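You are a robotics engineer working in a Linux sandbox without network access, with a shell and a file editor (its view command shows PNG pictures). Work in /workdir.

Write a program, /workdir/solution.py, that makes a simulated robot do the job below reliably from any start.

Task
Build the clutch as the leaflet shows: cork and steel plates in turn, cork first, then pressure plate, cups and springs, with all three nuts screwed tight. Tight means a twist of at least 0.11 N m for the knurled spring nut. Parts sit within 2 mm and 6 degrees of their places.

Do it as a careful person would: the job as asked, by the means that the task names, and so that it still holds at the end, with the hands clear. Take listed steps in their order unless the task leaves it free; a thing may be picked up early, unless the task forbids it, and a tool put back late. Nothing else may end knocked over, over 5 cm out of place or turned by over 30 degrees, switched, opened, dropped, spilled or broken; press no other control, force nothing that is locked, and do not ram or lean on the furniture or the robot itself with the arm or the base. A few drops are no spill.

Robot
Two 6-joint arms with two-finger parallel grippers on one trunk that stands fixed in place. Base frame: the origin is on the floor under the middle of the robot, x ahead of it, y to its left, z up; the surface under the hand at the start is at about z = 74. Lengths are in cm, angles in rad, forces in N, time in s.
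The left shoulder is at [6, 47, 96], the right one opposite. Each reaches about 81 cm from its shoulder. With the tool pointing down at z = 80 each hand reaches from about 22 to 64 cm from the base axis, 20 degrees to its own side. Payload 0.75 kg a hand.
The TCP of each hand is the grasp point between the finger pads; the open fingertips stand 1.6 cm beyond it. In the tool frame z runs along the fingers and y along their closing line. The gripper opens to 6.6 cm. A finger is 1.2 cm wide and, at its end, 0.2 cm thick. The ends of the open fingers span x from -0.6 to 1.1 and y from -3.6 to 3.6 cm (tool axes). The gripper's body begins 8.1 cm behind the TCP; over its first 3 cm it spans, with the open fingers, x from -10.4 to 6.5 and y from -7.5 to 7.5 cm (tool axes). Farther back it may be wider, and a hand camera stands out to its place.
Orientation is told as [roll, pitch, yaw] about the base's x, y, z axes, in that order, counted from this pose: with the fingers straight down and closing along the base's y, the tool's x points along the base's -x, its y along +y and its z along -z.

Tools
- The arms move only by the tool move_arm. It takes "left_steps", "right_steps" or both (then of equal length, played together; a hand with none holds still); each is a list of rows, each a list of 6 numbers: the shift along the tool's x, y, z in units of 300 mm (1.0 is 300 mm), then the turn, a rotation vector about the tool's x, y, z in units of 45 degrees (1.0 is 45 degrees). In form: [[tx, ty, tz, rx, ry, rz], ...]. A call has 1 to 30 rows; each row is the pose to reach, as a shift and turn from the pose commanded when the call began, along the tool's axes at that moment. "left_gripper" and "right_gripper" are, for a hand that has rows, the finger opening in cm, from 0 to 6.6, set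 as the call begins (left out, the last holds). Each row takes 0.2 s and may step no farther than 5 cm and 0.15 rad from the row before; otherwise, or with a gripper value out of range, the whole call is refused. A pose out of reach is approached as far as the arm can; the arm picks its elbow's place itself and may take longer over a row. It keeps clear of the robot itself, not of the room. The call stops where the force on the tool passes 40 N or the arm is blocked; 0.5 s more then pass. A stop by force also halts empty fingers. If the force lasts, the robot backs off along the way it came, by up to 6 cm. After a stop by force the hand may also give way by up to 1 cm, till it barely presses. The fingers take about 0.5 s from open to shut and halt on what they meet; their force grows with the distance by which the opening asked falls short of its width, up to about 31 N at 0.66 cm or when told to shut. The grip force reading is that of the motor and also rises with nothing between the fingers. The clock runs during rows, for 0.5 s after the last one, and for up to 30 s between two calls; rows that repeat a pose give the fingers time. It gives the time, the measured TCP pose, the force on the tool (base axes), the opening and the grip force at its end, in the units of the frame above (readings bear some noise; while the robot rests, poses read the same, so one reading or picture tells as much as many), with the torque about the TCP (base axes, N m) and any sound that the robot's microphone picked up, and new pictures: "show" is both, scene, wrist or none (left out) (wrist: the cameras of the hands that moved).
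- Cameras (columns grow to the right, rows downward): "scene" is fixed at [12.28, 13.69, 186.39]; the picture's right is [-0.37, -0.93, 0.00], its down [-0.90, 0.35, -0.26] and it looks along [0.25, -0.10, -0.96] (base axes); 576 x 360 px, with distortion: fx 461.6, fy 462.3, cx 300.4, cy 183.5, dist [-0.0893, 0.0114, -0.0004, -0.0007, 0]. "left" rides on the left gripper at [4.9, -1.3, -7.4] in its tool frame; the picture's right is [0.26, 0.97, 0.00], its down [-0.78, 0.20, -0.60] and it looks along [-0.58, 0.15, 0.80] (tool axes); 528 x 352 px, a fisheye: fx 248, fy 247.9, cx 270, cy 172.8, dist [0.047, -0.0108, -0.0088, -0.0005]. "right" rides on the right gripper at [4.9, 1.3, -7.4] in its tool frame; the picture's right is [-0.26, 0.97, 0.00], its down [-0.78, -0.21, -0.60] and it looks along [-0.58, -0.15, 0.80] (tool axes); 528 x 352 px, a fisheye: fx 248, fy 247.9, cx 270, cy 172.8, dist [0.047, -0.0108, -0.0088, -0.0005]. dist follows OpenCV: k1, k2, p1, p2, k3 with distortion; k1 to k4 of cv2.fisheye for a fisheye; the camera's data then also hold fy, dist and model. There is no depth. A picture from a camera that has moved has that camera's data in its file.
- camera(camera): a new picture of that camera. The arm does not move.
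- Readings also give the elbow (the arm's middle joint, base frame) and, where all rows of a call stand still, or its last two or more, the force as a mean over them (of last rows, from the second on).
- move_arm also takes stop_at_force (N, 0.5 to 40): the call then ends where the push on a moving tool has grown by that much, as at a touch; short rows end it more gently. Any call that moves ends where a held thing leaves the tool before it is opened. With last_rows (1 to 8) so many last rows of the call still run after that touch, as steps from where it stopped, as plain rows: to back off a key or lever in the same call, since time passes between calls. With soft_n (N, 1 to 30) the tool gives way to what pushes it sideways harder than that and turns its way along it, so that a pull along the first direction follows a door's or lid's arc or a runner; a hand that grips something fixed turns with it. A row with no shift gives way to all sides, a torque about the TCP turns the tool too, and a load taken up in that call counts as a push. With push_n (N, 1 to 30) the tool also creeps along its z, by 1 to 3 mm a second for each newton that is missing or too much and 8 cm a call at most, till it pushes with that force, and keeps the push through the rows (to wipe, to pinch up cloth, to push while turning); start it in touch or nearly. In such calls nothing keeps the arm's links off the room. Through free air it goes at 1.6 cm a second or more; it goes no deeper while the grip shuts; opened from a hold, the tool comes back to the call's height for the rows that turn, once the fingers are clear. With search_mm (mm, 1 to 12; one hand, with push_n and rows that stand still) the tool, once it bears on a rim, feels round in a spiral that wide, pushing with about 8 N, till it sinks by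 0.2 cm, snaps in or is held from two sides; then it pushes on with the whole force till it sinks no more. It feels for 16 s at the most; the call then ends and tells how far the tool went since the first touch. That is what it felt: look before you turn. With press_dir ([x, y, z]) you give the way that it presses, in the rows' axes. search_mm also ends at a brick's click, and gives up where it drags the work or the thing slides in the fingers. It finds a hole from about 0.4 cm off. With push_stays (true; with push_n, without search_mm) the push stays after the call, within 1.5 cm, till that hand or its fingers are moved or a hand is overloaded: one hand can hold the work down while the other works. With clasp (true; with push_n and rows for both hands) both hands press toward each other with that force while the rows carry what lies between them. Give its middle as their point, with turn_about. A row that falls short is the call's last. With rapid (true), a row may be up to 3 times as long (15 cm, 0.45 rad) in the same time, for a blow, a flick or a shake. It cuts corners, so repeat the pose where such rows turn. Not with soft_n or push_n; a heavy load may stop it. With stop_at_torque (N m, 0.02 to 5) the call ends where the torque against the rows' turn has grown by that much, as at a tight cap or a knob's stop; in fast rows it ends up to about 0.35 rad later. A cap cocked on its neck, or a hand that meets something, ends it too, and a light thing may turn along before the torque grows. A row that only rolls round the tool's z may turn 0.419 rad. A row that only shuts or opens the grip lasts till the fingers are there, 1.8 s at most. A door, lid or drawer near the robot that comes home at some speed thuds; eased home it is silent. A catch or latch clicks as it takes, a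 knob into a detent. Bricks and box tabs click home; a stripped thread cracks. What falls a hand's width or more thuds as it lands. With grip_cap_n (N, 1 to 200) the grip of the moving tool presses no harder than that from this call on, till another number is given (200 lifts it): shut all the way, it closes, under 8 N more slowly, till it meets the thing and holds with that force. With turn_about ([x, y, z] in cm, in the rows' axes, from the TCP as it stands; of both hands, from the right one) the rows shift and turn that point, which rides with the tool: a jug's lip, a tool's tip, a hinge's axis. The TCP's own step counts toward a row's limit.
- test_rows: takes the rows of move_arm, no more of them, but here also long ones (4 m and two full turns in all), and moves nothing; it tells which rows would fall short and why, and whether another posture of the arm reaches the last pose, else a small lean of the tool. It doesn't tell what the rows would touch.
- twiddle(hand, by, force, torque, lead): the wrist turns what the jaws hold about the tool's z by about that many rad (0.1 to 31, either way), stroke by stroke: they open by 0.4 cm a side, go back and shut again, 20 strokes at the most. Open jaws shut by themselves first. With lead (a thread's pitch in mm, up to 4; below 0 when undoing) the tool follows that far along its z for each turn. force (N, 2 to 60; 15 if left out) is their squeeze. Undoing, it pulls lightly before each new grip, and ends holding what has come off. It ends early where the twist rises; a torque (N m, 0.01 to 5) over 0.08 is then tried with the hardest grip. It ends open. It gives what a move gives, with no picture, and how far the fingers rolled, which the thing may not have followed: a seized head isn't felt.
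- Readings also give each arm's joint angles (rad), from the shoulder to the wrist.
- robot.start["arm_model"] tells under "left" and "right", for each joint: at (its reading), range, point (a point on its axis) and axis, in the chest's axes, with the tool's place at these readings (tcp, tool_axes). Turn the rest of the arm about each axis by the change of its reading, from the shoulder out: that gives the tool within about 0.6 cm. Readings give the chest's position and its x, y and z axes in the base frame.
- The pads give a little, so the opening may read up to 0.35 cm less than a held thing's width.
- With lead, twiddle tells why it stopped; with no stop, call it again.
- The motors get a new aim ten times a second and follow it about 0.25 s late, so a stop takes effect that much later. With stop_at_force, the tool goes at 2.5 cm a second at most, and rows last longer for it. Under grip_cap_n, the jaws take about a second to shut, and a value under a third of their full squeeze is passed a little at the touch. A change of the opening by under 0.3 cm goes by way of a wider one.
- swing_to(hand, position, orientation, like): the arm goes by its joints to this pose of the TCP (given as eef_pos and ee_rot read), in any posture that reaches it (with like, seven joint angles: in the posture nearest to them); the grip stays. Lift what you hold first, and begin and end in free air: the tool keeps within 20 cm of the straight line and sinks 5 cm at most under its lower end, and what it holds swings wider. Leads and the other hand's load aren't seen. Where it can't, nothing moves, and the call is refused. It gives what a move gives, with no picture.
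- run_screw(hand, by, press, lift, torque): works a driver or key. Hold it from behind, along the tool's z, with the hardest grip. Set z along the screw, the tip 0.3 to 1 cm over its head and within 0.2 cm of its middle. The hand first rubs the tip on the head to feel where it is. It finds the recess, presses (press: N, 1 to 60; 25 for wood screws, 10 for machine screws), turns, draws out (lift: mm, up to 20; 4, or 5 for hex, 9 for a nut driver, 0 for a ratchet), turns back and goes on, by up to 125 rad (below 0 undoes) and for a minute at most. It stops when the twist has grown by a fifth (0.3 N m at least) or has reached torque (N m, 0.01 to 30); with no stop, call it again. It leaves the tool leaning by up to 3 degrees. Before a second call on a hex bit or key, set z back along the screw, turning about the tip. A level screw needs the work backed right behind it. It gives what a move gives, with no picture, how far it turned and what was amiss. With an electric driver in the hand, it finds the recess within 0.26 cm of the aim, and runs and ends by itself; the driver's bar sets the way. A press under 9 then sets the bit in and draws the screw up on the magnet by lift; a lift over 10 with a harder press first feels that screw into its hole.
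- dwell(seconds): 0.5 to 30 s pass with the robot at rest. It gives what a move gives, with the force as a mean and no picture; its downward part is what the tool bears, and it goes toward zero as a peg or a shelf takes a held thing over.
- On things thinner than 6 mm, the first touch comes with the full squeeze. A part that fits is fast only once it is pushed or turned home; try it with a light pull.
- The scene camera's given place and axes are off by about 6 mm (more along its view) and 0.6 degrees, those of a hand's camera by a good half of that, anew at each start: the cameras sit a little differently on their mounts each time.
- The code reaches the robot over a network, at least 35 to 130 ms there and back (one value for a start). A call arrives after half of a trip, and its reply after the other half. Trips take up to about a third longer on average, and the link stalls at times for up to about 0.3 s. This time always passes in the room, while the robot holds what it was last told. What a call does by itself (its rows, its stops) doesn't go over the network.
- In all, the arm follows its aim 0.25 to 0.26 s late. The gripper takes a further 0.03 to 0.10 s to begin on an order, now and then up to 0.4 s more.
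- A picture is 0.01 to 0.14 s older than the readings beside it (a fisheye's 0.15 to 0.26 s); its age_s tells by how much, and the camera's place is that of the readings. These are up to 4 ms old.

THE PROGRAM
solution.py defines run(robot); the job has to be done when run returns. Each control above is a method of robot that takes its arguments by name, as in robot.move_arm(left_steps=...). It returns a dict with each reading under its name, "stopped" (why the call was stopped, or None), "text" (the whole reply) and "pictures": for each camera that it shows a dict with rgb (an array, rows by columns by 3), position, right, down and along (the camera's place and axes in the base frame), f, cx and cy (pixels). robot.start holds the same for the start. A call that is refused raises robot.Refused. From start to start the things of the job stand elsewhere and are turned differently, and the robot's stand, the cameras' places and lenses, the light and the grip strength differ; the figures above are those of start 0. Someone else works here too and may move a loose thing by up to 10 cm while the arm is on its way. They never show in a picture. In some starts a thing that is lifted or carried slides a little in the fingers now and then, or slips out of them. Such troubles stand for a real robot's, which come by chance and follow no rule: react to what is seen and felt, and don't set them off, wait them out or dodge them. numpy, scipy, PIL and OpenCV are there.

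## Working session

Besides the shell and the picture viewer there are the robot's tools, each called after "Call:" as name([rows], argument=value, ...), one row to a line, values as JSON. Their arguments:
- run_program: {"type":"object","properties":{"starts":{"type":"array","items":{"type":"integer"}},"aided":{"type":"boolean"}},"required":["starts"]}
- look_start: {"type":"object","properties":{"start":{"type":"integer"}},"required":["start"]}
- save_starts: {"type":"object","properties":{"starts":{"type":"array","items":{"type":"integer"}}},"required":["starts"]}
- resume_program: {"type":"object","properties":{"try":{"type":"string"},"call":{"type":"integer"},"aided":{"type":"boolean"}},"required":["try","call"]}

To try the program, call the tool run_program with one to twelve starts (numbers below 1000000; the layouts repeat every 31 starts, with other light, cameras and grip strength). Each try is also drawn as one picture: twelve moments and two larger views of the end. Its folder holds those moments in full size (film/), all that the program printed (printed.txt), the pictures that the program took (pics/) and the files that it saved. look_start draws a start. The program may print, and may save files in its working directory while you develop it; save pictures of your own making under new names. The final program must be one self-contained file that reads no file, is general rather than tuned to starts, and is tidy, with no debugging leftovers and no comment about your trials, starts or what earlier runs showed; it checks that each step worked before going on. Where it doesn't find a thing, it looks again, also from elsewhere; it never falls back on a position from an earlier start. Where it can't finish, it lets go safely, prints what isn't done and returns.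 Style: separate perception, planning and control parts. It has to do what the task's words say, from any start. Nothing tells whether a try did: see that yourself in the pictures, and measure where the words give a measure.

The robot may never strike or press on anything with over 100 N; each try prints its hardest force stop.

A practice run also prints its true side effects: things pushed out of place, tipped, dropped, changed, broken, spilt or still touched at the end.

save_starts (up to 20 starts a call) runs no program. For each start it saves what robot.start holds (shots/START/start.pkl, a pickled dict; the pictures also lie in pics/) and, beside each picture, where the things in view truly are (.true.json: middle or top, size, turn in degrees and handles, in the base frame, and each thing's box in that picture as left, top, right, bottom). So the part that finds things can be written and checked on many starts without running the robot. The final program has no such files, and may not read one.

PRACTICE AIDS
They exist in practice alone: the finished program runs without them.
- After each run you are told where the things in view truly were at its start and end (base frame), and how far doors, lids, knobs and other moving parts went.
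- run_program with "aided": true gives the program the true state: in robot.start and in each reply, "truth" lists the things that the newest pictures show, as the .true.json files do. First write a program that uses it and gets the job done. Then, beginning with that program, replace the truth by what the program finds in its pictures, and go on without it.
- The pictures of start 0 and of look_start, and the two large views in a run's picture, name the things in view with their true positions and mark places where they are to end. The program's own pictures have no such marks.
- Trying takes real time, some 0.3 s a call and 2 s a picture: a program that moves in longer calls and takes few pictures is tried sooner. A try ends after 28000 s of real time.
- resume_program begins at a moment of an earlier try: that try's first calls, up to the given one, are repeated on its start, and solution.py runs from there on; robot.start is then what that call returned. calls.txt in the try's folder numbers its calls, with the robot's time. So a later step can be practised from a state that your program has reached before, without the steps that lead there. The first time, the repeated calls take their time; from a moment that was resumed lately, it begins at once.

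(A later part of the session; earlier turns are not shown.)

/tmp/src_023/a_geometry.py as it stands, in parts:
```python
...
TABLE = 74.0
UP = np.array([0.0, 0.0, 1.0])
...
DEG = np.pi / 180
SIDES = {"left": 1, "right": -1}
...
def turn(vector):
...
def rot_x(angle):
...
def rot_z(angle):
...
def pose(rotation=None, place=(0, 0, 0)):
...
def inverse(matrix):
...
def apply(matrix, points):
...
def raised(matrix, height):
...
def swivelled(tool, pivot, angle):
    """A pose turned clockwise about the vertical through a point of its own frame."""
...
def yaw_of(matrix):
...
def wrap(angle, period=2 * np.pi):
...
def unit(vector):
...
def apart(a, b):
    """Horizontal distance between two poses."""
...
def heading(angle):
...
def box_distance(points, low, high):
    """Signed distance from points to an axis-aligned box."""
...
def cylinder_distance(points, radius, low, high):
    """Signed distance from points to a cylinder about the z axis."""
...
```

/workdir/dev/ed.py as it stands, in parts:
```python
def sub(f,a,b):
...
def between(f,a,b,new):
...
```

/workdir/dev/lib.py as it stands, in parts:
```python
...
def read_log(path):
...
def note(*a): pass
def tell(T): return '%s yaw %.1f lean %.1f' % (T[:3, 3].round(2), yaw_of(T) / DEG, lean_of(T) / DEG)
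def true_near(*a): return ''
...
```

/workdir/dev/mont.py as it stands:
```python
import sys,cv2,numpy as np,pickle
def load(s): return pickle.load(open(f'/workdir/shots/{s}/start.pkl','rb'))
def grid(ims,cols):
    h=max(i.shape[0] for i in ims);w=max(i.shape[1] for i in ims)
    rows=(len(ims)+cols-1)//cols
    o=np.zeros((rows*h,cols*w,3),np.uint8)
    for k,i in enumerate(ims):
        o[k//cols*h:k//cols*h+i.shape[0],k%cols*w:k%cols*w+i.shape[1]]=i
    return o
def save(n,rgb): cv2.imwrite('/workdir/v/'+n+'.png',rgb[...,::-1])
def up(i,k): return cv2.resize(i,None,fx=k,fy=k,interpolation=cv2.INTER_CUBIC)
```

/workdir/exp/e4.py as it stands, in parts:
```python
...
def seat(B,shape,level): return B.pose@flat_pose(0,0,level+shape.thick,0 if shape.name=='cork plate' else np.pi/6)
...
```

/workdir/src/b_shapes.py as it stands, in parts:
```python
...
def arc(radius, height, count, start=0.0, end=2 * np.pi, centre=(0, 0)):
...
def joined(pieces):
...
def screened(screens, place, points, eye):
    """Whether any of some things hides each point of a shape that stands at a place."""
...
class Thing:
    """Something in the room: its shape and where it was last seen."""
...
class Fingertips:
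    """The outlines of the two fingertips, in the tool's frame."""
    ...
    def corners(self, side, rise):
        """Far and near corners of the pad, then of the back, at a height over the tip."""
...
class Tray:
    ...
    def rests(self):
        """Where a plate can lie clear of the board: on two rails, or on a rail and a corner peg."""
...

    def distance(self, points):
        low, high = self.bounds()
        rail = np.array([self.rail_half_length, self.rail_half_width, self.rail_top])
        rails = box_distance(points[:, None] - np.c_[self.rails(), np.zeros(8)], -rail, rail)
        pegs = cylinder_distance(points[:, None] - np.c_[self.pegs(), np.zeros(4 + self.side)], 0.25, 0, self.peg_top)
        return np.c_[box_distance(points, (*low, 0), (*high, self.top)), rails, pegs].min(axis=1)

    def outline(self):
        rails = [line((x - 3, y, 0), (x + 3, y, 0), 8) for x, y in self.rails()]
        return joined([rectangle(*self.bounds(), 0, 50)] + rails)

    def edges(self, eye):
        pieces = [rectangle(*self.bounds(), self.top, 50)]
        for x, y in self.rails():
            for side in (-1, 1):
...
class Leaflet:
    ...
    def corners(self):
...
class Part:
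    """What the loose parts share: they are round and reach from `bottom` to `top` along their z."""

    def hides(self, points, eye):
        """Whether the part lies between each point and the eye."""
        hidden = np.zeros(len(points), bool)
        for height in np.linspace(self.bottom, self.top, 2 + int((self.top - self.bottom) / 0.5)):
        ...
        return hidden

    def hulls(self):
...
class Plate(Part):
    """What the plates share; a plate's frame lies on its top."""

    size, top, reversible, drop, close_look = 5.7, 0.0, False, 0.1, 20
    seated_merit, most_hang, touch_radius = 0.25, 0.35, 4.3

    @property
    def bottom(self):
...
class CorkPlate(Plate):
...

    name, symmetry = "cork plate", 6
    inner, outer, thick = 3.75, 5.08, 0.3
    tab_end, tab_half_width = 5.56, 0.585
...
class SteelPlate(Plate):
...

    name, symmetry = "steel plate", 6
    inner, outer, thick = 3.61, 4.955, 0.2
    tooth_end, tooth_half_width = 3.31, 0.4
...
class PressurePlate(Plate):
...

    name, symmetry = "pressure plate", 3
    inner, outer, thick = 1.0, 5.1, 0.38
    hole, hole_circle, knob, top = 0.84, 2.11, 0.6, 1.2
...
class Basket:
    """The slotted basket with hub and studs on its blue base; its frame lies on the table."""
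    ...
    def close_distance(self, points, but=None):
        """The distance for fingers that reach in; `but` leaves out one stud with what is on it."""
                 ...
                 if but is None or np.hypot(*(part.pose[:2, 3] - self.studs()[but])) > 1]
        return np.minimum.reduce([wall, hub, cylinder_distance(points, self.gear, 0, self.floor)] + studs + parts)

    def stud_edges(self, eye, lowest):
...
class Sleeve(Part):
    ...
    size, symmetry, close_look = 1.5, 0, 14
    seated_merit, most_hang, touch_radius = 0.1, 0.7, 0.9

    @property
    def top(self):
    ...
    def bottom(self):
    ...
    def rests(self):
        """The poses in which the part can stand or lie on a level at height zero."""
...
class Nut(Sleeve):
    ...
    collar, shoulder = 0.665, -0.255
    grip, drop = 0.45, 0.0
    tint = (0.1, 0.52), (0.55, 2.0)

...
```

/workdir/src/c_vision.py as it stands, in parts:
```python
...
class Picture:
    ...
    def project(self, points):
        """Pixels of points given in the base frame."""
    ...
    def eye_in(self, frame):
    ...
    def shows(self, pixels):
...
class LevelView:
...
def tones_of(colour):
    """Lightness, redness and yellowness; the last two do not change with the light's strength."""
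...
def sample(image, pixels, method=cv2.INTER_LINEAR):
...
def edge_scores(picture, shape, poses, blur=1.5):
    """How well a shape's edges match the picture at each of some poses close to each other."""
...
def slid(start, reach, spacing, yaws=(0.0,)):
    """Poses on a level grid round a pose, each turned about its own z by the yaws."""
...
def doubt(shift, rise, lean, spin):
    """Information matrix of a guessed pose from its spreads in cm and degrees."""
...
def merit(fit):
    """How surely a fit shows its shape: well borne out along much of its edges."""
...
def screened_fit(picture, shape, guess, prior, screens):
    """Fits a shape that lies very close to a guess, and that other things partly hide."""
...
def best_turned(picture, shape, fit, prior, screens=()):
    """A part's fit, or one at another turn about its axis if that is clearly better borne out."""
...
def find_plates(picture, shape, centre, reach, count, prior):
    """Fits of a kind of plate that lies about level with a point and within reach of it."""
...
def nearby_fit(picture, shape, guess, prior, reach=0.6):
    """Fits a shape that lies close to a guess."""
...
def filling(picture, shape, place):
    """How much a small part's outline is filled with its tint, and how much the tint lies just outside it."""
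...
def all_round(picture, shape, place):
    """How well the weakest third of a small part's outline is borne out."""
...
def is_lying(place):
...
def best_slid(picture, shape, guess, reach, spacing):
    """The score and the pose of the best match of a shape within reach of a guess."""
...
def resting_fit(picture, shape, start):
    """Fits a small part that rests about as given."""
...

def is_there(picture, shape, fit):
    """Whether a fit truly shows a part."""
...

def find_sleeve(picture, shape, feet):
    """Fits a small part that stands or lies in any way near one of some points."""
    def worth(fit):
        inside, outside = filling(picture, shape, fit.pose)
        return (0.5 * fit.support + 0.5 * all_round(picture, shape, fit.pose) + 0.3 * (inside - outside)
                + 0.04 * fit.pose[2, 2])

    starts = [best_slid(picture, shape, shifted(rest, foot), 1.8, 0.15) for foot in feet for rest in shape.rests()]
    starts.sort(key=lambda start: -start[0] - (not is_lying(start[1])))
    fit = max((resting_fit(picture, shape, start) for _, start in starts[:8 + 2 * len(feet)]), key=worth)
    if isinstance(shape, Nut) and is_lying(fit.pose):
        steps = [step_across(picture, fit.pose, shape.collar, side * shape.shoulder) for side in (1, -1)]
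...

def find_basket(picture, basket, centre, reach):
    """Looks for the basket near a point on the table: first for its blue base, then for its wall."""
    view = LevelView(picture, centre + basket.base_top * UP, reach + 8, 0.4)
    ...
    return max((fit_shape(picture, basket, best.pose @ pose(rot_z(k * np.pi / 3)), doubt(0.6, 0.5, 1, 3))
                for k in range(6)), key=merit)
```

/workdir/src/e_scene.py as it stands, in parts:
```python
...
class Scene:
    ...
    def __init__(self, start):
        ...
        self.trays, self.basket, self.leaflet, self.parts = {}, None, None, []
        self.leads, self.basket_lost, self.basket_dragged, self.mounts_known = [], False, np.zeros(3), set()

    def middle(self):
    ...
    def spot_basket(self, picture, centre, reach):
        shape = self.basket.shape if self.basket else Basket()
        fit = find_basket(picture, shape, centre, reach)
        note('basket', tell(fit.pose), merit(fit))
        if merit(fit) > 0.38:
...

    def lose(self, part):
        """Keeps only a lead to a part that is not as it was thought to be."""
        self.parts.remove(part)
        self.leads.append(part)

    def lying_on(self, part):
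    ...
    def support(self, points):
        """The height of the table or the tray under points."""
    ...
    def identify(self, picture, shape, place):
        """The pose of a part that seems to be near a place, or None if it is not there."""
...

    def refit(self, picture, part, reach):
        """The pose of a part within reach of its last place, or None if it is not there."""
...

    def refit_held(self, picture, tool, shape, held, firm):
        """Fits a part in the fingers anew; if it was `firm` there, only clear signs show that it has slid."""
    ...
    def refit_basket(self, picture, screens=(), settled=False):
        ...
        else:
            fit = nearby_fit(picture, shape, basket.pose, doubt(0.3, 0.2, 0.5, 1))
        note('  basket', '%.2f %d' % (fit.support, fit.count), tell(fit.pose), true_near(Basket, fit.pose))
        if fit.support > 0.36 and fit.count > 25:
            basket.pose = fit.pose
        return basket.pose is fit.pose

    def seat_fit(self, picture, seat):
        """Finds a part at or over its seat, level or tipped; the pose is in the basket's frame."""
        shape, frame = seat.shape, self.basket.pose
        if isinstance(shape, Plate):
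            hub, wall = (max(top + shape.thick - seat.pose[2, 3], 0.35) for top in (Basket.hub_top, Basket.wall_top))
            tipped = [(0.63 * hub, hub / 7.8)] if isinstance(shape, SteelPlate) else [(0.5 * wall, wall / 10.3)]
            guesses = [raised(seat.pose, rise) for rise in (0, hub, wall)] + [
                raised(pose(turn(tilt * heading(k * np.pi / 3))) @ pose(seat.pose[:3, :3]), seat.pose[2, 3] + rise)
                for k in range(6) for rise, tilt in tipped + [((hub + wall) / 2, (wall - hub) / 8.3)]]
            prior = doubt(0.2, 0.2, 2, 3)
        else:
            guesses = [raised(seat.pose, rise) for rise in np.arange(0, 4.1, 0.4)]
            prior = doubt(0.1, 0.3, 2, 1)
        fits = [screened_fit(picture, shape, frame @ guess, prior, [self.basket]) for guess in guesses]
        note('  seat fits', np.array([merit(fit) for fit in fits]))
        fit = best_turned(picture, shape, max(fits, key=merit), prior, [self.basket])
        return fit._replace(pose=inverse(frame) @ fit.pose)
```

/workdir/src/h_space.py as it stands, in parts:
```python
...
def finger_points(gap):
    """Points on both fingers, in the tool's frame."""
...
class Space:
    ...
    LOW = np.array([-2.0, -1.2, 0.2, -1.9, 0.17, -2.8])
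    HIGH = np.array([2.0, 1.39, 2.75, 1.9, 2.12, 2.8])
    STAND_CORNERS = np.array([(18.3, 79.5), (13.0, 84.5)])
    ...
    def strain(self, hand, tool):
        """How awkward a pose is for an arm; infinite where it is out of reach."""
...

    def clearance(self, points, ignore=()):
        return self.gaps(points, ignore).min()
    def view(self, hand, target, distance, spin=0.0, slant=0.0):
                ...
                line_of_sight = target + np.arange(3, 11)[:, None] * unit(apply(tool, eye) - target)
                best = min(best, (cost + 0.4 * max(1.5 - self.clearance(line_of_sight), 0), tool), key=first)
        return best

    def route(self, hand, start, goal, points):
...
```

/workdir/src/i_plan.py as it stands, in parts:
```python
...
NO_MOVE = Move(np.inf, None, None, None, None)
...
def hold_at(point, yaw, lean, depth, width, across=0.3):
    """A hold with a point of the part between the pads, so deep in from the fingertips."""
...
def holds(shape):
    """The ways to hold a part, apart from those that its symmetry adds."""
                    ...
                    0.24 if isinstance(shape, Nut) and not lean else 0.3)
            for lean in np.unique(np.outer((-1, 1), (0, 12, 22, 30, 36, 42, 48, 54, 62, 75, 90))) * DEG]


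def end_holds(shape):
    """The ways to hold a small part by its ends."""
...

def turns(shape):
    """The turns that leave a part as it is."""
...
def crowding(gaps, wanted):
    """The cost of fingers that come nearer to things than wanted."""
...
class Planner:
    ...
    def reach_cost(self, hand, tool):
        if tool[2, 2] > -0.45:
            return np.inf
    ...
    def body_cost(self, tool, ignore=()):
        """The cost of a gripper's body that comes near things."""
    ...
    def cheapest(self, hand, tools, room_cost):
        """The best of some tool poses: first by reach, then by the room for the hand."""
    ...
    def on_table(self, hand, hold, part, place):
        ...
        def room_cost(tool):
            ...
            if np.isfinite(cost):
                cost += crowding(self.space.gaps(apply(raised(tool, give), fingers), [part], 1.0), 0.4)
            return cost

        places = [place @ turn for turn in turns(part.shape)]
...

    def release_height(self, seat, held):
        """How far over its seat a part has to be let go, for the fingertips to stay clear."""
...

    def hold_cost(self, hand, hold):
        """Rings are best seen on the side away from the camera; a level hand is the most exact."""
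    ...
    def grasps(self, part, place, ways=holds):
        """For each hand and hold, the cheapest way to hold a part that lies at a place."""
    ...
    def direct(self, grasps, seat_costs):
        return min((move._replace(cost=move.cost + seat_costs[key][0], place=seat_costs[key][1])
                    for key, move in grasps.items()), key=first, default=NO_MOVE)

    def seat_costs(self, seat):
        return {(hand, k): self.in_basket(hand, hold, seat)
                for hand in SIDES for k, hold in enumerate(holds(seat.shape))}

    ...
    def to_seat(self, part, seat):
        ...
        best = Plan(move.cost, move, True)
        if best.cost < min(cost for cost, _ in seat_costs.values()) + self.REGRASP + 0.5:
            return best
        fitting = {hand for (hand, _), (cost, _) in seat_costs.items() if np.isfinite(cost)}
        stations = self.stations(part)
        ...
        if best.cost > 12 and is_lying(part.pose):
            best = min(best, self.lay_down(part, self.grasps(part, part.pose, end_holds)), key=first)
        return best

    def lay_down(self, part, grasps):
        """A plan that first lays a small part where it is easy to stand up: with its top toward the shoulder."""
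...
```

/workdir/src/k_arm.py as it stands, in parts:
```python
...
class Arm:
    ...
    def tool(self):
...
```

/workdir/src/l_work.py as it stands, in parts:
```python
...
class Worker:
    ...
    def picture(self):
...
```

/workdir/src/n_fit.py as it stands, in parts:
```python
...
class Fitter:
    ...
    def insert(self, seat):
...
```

```bash
cd /workdir && cp -r src /tmp/src_024 && cd dev && cat > /tmp/e1.py <<'EOF'
from ed import *
# ---- shapes
sub('b_shapes.py','''    size, top, reversible, drop, close_look = 5.7, 0.0, False, 0.1, 20
    seated_merit, most_hang, touch_radius = 0.25, 0.35, 4.3
''','''    size, top, reversible, drop, close_look = 5.7, 0.0, False, 0.1, 20
    most_hang, touch_radius = 0.35, 4.3
''')
sub('b_shapes.py','''    """What the plates share; a plate's frame lies on its top."""''','''    """What the plates share; a plate's frame lies on its top, and `redness` is the range of that tone there."""''')
sub('b_shapes.py','''    name, symmetry = "cork plate", 6
''','''    name, symmetry, redness = "cork plate", 6, (0.2, 0.85)
''')
sub('b_shapes.py','''    name, symmetry = "steel plate", 6
''','''    name, symmetry, redness = "steel plate", 6, (-0.4, 0.2)
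''')
sub('b_shapes.py','''    name, symmetry = "pressure plate", 3
''','''    name, symmetry, redness, most_hang = "pressure plate", 3, (0.85, 3.0), 0.5
''')
sub('b_shapes.py','''    def outline(self):
        return joined([arc(self.inner, 0, 60), arc(self.outer, 0, 80)])
''','''    def outline(self):
        return joined([arc(self.inner, 0, 60), arc(self.outer, 0, 80)])

    def face(self):
        """Points on the top of the ring that all plates have."""
        return np.concatenate([arc(radius, 0, 72)[0] for radius in (4.1, 4.4, 4.7)])
''')
sub('b_shapes.py','''    seated_merit, most_hang, touch_radius = 0.1, 0.7, 0.9
''','''    most_hang, touch_radius = 0.7, 0.9
''')
sub('b_shapes.py','''    grip, drop = 0.45, 0.0
''','''    grip, drop, most_hang = 0.45, 0.0, np.inf
''')
sub('b_shapes.py','''        return np.minimum.reduce([wall, hub, cylinder_distance(points, self.gear, 0, self.floor)] + studs + parts)
''','''        return np.minimum.reduce([wall, hub, self.foot_distance(points)] + studs + parts)
''')
sub('b_shapes.py','''    def distance(self, points):
        """A rough distance, for a hand that passes by."""
        return np.minimum.reduce([
            box_distance(points, (-self.base_x, -self.base_y, 0), (self.base_x, self.base_y, self.base_top)),
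            cylinder_distance(points, self.gear + 0.2, 0, self.floor),
            cylinder_distance(points, self.wall_outer, 0, self.wall_top),
            cylinder_distance(points, self.stud_circle + 0.8, 0, self.stud_top + 0.5)])
''','''    def foot_distance(self, points):
        return np.minimum(box_distance(points, (-self.base_x, -self.base_y, 0), (self.base_x, self.base_y, self.base_top)),
                          cylinder_distance(points, self.gear + 0.2, 0, self.floor))

    def distance(self, points):
        """A rough distance, for a hand that passes by."""
        return np.minimum.reduce([self.foot_distance(points), cylinder_distance(points, self.wall_outer, 0, self.wall_top),
                                  cylinder_distance(points, self.stud_circle + 0.8, 0, self.stud_top + 0.5)])
''')
# ---- vision
between('c_vision.py','def is_there(','def find_sleeve','''def is_there(picture, shape, fit, expected=False):
    """Whether a fit truly shows a part; less is asked where the part is `expected`."""
    if isinstance(shape, Plate):
        return merit(fit) > (0.3 if expected else 0.4)
    fill, outline = filling(picture, shape, fit.pose)[0], all_round(picture, shape, fit.pose)
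    note('   there', shape.name, '%.2f %.2f %.2f' % (fit.support, outline, fill))
    if isinstance(shape, Cup):
        return fill > 0.3 and outline > 0.18 if expected else fill > 0.55 and outline > 0.23
    return outline > 0.1 and fill > (0.3 if expected or outline > 0.22 else 0.55)


def is_mounted(picture, shape, fit, basket):
    """Whether a fit shows a part in the basket, whose own edges are easily taken for the part's."""
    if isinstance(shape, Cup):
        return merit(fit) > 0.32
    if isinstance(shape, Sleeve):
        note('   fill %.2f' % filling(picture, shape, fit.pose)[0])
        return filling(picture, shape, fit.pose)[0] > (0.45 if isinstance(shape, Nut) else 0.36)
    face = shape.face()
    pixels = picture.project(apply(fit.pose, face))
    seen = picture.shows(pixels) & ~screened([basket], fit.pose, face + 0.3 * UP, picture.eye_in(fit.pose))
    if seen.sum() < 20 or merit(fit) < 0.25:
        return False
    low, high = shape.redness
    note('   redness %.2f' % np.median(tones_of(sample(picture.colour, pixels[seen]))[:, 1]))
    return low < np.median(tones_of(sample(picture.colour, pixels[seen]))[:, 1]) < high


def likelihood(picture, shape, fit):
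    """A measure by which to choose among fits of a small part."""
    inside, outside = filling(picture, shape, fit.pose)
    return 0.5 * fit.support + 0.5 * all_round(picture, shape, fit.pose) + 0.3 * (inside - outside) + 0.04 * fit.pose[2, 2]


''')
sub('c_vision.py','''    def worth(fit):
        inside, outside = filling(picture, shape, fit.pose)
        return (0.5 * fit.support + 0.5 * all_round(picture, shape, fit.pose) + 0.3 * (inside - outside)
                + 0.04 * fit.pose[2, 2])

''','')
sub('c_vision.py','''starts[:8 + 2 * len(feet)]), key=worth)''','''starts[:8 + 2 * len(feet)]),
              key=lambda fit: likelihood(picture, shape, fit))''')
sub('c_vision.py','''def find_basket(picture, basket, centre, reach):
    """Looks for the basket near a point on the table: first for its blue base, then for its wall."""''','''def find_basket(picture, basket, centre, reach, yaw=None):
    """Looks for the basket near a point: first for its blue base, then for its wall; a known yaw is favoured."""''')
sub('c_vision.py','''                for k in range(6)), key=merit)
''','''                for k in range(6)),
               key=lambda fit: merit(fit) + 0.12 * (yaw is not None and abs(wrap(yaw_of(fit.pose) - yaw)) < np.pi / 6))
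''')
# ---- scene
sub('e_scene.py','''        fit = find_basket(picture, shape, centre, reach)
''','''        fit = find_basket(picture, shape, centre, reach, self.basket and yaw_of(self.basket.pose))
''')
sub('e_scene.py','''        self.leads, self.basket_lost, self.basket_dragged, self.mounts_known = [], False, np.zeros(3), set()
''','''        self.leads, self.mounts_known = [], set()
        self.basket_lost, self.basket_dragged, self.seat_unchecked = False, np.zeros(3), False
''')
sub('e_scene.py','''    def lose(self, part):
        """Keeps only a lead to a part that is not as it was thought to be."""
        self.parts.remove(part)
        self.leads.append(part)
''','''    def is_on_basket(self, part):
        return apart(part.pose, self.basket.pose) < Basket.wall_outer

    def lose(self, part):
        """Keeps only a lead to a part that is not as it was thought to be; over the basket it may be in its seat."""
        if part in self.parts:
            self.parts.remove(part)
        if self.is_on_basket(part):
            self.seat_unchecked = True
        else:
            self.leads.append(part)
''')
between('e_scene.py','    def refit(self, picture, part, reach):','    def refit_held','''    def local_fit(self, picture, shape, last, reach):
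        """Fits a loose part within reach of its last place."""
        if isinstance(shape, Plate):
            prior = doubt(0.5, 0.2, 1.5, 4)
            return best_turned(picture, shape, nearby_fit(picture, shape, last, prior, reach), prior)
        height = self.support(last[:3, 3]) + (shape.rests()[-1][2, 3] if is_lying(last) else shape.top)
        guess = raised(last, height - last[2, 3]) if abs(height - last[2, 3]) < 0.5 else last
        return resting_fit(picture, shape, best_slid(picture, shape, guess, reach, 0.1)[1])

    def refit(self, picture, part, reach):
        """The pose of a part within reach of its last place, or None if it is not there."""
        fit = self.local_fit(picture, part.shape, part.pose, reach)
        note('sight', part.shape.name, tell(fit.pose), '%.2f %d' % (fit.support, fit.count), fit.pose[:3, 3] - part.pose[:3, 3], true_near(part.shape, fit.pose))
        return fit.pose if is_there(picture, part.shape, fit, expected=True) else None

    def agreed_pose(self, pictures, part):
        """The pose of a small part that is best borne out by all of some pictures."""
        shape = part.shape
        places = [self.identify(picture, shape, part.pose) for picture in pictures] + [part.pose]
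        return max((place for place in places if place is not None), key=lambda place: sum(
            likelihood(picture, shape, self.local_fit(picture, shape, place, 0.5)) for picture in pictures))

''')
sub('e_scene.py','''            fit = nearby_fit(picture, shape, basket.pose, doubt(0.3, 0.2, 0.5, 1))
''','''            fit = nearby_fit(picture, shape, basket.pose, doubt(0.3, 0.2, 0.5, 1))
        if not settled and fit.support < 0.45:
            poses = slid(basket.pose, 1.6, 0.2, np.arange(-10, 11, 2.5) * DEG)
            wide = nearby_fit(picture, shape, poses[np.argmax(edge_scores(picture, shape, poses, 2))], doubt(0.3, 0.2, 0.5, 2), 0.3)
            fit = wide if merit(wide) > merit(fit) + 0.04 else fit
''')
between('e_scene.py','    def seat_fit(self',None,'''    def seat_fit(self, picture, seat):
        """The pose in the basket's frame of a part at or over its seat, level or tipped; None if it is not there."""
        shape, frame = seat.shape, self.basket.pose
        if isinstance(shape, Plate):
            hub, wall = (max(top + shape.thick - seat.pose[2, 3], 0.35) for top in (Basket.hub_top, Basket.wall_top))
            tipped = [(0.63 * hub, hub / 7.8)] if isinstance(shape, SteelPlate) else [(0.5 * wall, wall / 10.3)]
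            guesses = [raised(seat.pose, rise) for rise in (0, hub, wall)] + [
                raised(pose(turn(tilt * heading(k * np.pi / 3))) @ pose(seat.pose[:3, :3]), seat.pose[2, 3] + rise)
                for k in range(6) for rise, tilt in tipped + [((hub + wall) / 2, (wall - hub) / 8.3)]]
            astray = find_plates(picture, shape, apply(frame, (0, 0, Basket.wall_top)), 2.5, 2, doubt(0.4, 0.5, 6, 4))
            guesses += [inverse(frame) @ fit.pose for fit in astray if apart(fit.pose, frame) < 3]
            prior = doubt(0.2, 0.2, 2, 3)
        else:
            guesses = [raised(seat.pose, rise) for rise in np.arange(0, 0.1 if isinstance(shape, Nut) else 4.1, 0.4)]
            prior = doubt(0.1, 0.3, 2, 1)
        fits = [screened_fit(picture, shape, frame @ guess, prior, [self.basket]) for guess in guesses]
        note('  seat fits', np.array([merit(fit) for fit in fits]))
        fit = best_turned(picture, shape, max(fits, key=merit), prior, [self.basket])
        note('  seat fit', tell(inverse(frame) @ fit.pose), '%.2f %d' % (fit.support, fit.count))
        return inverse(frame) @ fit.pose if is_mounted(picture, shape, fit, self.basket) else None
''')
# ---- space
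sub('h_space.py','[2.0, 1.39, 2.75,','[2.0, 1.412, 2.75,')
sub('h_space.py','''                best = min(best, (cost + 0.4 * max(1.5 - self.clearance(line_of_sight), 0), tool), key=first)
        return best
''','''                cost += 0.4 * max(1.5 - self.clearance(line_of_sight), 0) + self.behind_tray(target, apply(tool, eye))
                best = min(best, (cost, tool), key=first)
        return best

    def behind_tray(self, target, eye):
        """The share of a small part on the table that a tray's edge would hide from an eye."""
        sight = (eye - target) / (eye[2] - TABLE)
        points = target + sight + np.array([[-0.6], [-0.2], [0.2], [0.6]]) * unit(sight * (1, 1, 0))
        return np.mean(self.scene.support(points) > self.scene.support(target))
''')
# ---- planner
sub('i_plan.py','(0, 12, 22, 30, 36, 42, 48, 54, 62, 75, 90)','(0, 12, 22, 30, 36, 42, 48, 54, 58, 62, 66, 75, 90)')
sub('i_plan.py','if tool[2, 2] > -0.45:','if tool[2, 2] > -0.38:')
between('i_plan.py','def end_holds(shape):','def turns(shape)','''def odd_holds(shape):
    """The ways to hold a lying part only for laying it anew: by its ends, or from beyond its bottom."""
    hold = hold_at(np.zeros(3), 0, 0.0, 0.2, shape.length)
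    by_ends = [hold._replace(tool=pose(rot_z(spin * DEG) @ rot_x(side * np.pi / 2)) @ hold.tool)
               for side in (-1, 1) for spin in (0, 4, 8, 12)]
    return by_ends + [hold_at((shape.top - shape.grip) * UP, 0, side * lean * DEG, 0.3, 2 * shape.rim)._replace(lean=np.pi / 2)
                      for side in (-1, 1) for lean in range(105, 151, 9)]


def all_holds(shape):
    return holds(shape) + odd_holds(shape)


''')
sub('i_plan.py','''            best = min(best, self.lay_down(part, self.grasps(part, part.pose, end_holds)), key=first)
''','''            best = min(best, self.lay_down(part, self.grasps(part, part.pose, odd_holds)), key=first)
        if best.cost > 30 and is_lying(part.pose):
            askew = [pose(rot_z(skew * DEG) @ part.pose[:3, :3], part.pose[:3, 3]) for skew in (-20, 20)]
            best = min([best] + [self.lay_down(part, self.grasps(part, place, all_holds)) for place in askew], key=first)
''')
sub('i_plan.py','''                cost += crowding(self.space.gaps(apply(raised(tool, give), fingers), [part], 1.0), 0.4)
            return cost
''','''                cost += crowding(self.space.finger_gaps(apply(raised(tool, give), fingers), part), 0.4)
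            return cost
''')
sub('h_space.py','''    def clearance(self, points, ignore=()):''','''    def finger_gaps(self, points, part):
        """The room for the points of fingers that take a part, which may lie in the basket."""
        basket = self.scene.basket
        if not self.scene.is_on_basket(Thing(None, pose(None, points[0]))) and not self.scene.is_on_basket(part):
            return self.gaps(points, [part], 1.0)
        return np.minimum(self.gaps(points, [part, basket], 1.0), basket.shape.close_distance(apply(inverse(basket.pose), points)))

    def clearance(self, points, ignore=()):''')
sub('h_space.py','''        if not self.scene.is_on_basket(Thing(None, pose(None, points[0]))) and not self.scene.is_on_basket(part):
''','''        if not self.scene.is_on_basket(part):
''')
between('i_plan.py','    def release_height(self','    def hold_cost','''    def release(self, seat, hold):
        """The pose in the basket in which a part is let go: as low as the opened fingertips stay clear.

        A steel plate dips on its far side, which so goes round the hub before the fingers open.
        """
        basket, shape = self.scene.basket.shape, seat.shape
        fingers = Fingertips(hold.width + shape.let_go)
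        tips = apply(hold.tool, np.r_[fingers.corners(-1, 0), fingers.corners(1, 0)])

        def lifted(place):
            return raised(place, max(max(basket.hub_top, basket.level) + 0.15 - apply(place, tips)[:, 2].min(), shape.drop))

        place = lifted(seat.pose)
        if isinstance(shape, SteelPlate):
            outward = unit(tips.mean(axis=0) * (1, 1, 0))
            dip = place[2, 3] + shape.bottom - max(basket.hub_top - 0.55, basket.level)
            place = lifted(seat.pose @ pose(turn(dip / (2 * shape.inner) * np.cross(outward, UP)), -0.08 * outward))
        return place

    def in_basket(self, hand, hold, seat):
        """The cost of bringing a part to its seat, and the seat in the part's best turn there."""
        basket, fingers = self.scene.basket, finger_points(hold.width + seat.shape.let_go)

        def room_cost(tool):
            gaps = basket.shape.close_distance(apply(inverse(basket.pose) @ tool, fingers), seat.stud)
            cost = self.body_cost(tool) + crowding(gaps, 0.25)
            if isinstance(seat.shape, Nut):
                cost += self.space.strain(hand, raised(swivelled(tool, hold.pinch, self.FIRST_TURN), 1))
            return cost

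        over = inverse(seat.pose) @ self.release(seat, hold)
        places = [seat.pose @ turn for turn in turns(seat.shape) if turn[2, 2] > 0]
        cost, k = self.cheapest(hand, [basket.pose @ place @ over @ hold.tool for place in places], room_cost)
        cost += abs(hold.lean) * (2 if isinstance(seat.shape, Plate) else 1)
        return cost, None if k is None else seat._replace(pose=places[k])

''')
sub('i_plan.py','''        return min((move._replace(cost=move.cost + seat_costs[key][0], place=seat_costs[key][1])
                    for key, move in grasps.items()), key=first, default=NO_MOVE)''','''        return min((move._replace(cost=move.cost + seat_costs[key]) for key, move in grasps.items()),
                   key=first, default=NO_MOVE)''')
sub('i_plan.py','''        return {(hand, k): self.in_basket(hand, hold, seat)
''','''        return {(hand, k): self.in_basket(hand, hold, seat)[0]
''')
sub('i_plan.py','min(cost for cost, _ in seat_costs.values()) + self.REGRASP','min(seat_costs.values()) + self.REGRASP')
sub('i_plan.py','for (hand, _), (cost, _) in seat_costs.items()','for (hand, _), cost in seat_costs.items()')
sub('b_shapes.py','''    """What the loose parts share: they are round and reach from `bottom` to `top` along their z."""
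''','''    """What the loose parts share: they are round and reach from `bottom` to `top` along their z."""

    let_go = 0.5
''')
sub('b_shapes.py','''    name, symmetry, redness = "steel plate", 6, (-0.4, 0.2)
''','''    name, symmetry, redness, let_go = "steel plate", 6, (-0.4, 0.2), 0.7
''')
EOF
python3 /tmp/e1.py && cat > /tmp/f.py <<'EOF'
import sys;sys.path.insert(0,'/workdir/dev')
from lib import *
import re
rows=[]
for d in sorted(glob.glob('/workdir/runs/024_start*')):
    L=read_log(os.path.basename(d))
    for l in open(d+'/notes.txt'):
        m=re.match(r'\[(\d+)\]\s+edge (-?[\d.]+) \[([^\]]*)\]',l)
        if m and float(m[2])<-.12:
            n,kw,r=L[int(m[1])];h='left' if 'left_steps' in kw else 'right'
            rows.append((float(m[2]),float(m[3].split()[2]),r[h+'_contact_force'][2],r[h+'_eef_pos'][2],np.hypot(r[h+'_eef_pos'][0]-6,r[h+'_eef_pos'][1]-47*SIDES[h]),int(d.split('start')[1]),int(m[1])))
R=np.array(rows);print(len(R))
free=R[R[:,3]>85];print('free (z>85)',len(free),np.percentile(free[:,2],(1,50,90,99,100)))
print('all',np.percentile(R[:,2],(1,50,90,95,99,100)))
print(R[R[:,2]>12])
EOF
python3 /tmp/f.py
```

```text
Traceback (most recent call last):
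  File "/tmp/e1.py", line 1, in <module>
    from ed import *
ModuleNotFoundError: No module named 'ed'
python3.13: can't open file '/tmp/f.py': [Errno 2] No such file or directory
```

```bash
cd /workdir/dev && PYTHONPATH=.:$PYTHONPATH python3 /tmp/e1.py; cat > /tmp/f.py <<'EOF'
import sys;sys.path.insert(0,'/workdir/dev')
from lib import *
import re
rows=[]
for d in sorted(glob.glob('/workdir/runs/024_start*')):
    if not os.path.isdir(d): continue
    L=read_log(os.path.basename(d))
    for l in open(d+'/notes.txt'):
        m=re.match(r'\[(\d+)\]\s+edge (-?[\d.]+) \[([^\]]*)\]',l)
        if m and float(m[2])<-.12:
            n,kw,r=L[int(m[1])];h='left' if 'left_steps' in kw else 'right'
            rows.append((float(m[2]),float(m[3].split()[2]),r[h+'_contact_force'][2],r[h+'_eef_pos'][2],np.hypot(r[h+'_eef_pos'][0]-6,r[h+'_eef_pos'][1]-47*SIDES[h]),int(d.split('start')[1]),int(m[1])))
R=np.array(rows);print(len(R))
free=R[R[:,3]>85];print('free (z>85)',len(free),np.percentile(free[:,2],(1,50,90,99,100)))
print('all',np.percentile(R[:,2],(1,50,90,95,99,100)))
print(R[R[:,2]>12])
EOF
python3 /tmp/f.py
```

```text
2000
free (z>85) 163 [-1.    1.2   2.   12.23 18.9 ]
all [-0.2   1.3   5.11  9.1  13.9  28.1 ]
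[[  -0.24   -0.23   14.9    76.3    44.17   62.    558.  ]
 [  -0.23   -0.19   22.1    76.26   44.21   62.    559.  ]
 [  -0.2    -0.19   28.1    76.25   44.22   62.    560.  ]
 [  -0.21   -0.2    13.4    76.17   44.27   62.    568.  ]
 [  -0.2    -0.2    14.9    76.17   44.27   62.    569.  ]
 [  -0.2    -0.19   17.6    76.16   44.26   62.    570.  ]
 [  -0.33   -0.33   13.7    82.33   62.43   65.    211.  ]
 [  -0.24   -0.22   16.     82.21   62.3    65.    215.  ]
 [  -0.33   -0.36   13.6    82.22   62.31   65.    223.  ]
 [  -0.35   -0.34   15.8    82.21   62.32   65.    224.  ]
 [  -0.4    -0.4    14.2    82.22   62.31   65.    232.  ]
 [  -0.98   -0.85   18.3    79.05   43.77   65.    246.  ]
 [  -0.28   -0.28   12.2    81.86   59.73   65.    263.  ]
 [  -0.26   -0.25   13.7    81.78   59.65   65.    267.  ]
 [  -1.18   -1.17   18.9    85.03   61.59   65.    907.  ]
 [  -0.99   -0.88   15.3    84.57   61.85   65.    919.  ]
 [  -0.9    -0.73   14.     84.48   61.66   65.    930.  ]
 [  -0.91   -0.76   13.3    84.45   61.66   65.    942.  ]
 [  -0.91   -0.77   14.3    84.53   61.62   65.    975.  ]
 [  -1.31   -1.29   13.9    85.07   61.13   65.   1020.  ]
 [  -0.41   -0.42   12.8    82.43   48.12   71.     50.  ]
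 [  -0.38   -0.37   13.2    82.23   48.12   71.     61.  ]
 [  -0.41   -0.39   15.9    76.23   49.01   71.    367.  ]
 [  -0.39   -0.38   21.4    76.22   49.02   71.    368.  ]
 [  -0.58   -0.57   15.2    83.39   56.6    78.    317.  ]
 [  -0.15   -0.14   12.6    84.64   56.24   78.    406.  ]
 [  -0.19   -0.19   13.6    84.64   56.24   78.    407.  ]
 [  -0.34   -0.33   13.5    81.91   67.42   79.    204.  ]
 [  -0.33   -0.32   13.2    81.9    67.4    79.    205.  ]
 [  -0.13   -0.13   12.5    84.66   54.47   83.    390.  ]
 [  -0.23   -0.21   16.     75.14   48.82   86.    675.  ]
 [  -0.22   -0.2    14.9    75.14   48.84   86.    676.  ]
 [  -0.16   -0.14   14.8    77.89   42.94   92.     44.  ]
 [  -0.19   -0.19   12.3    77.89   42.97   92.     45.  ]
 [  -0.29   -0.28   12.9    75.92   43.53   92.    728.  ]
 [  -0.29   -0.29   18.1    75.92   43.55   92.    729.  ]]
```

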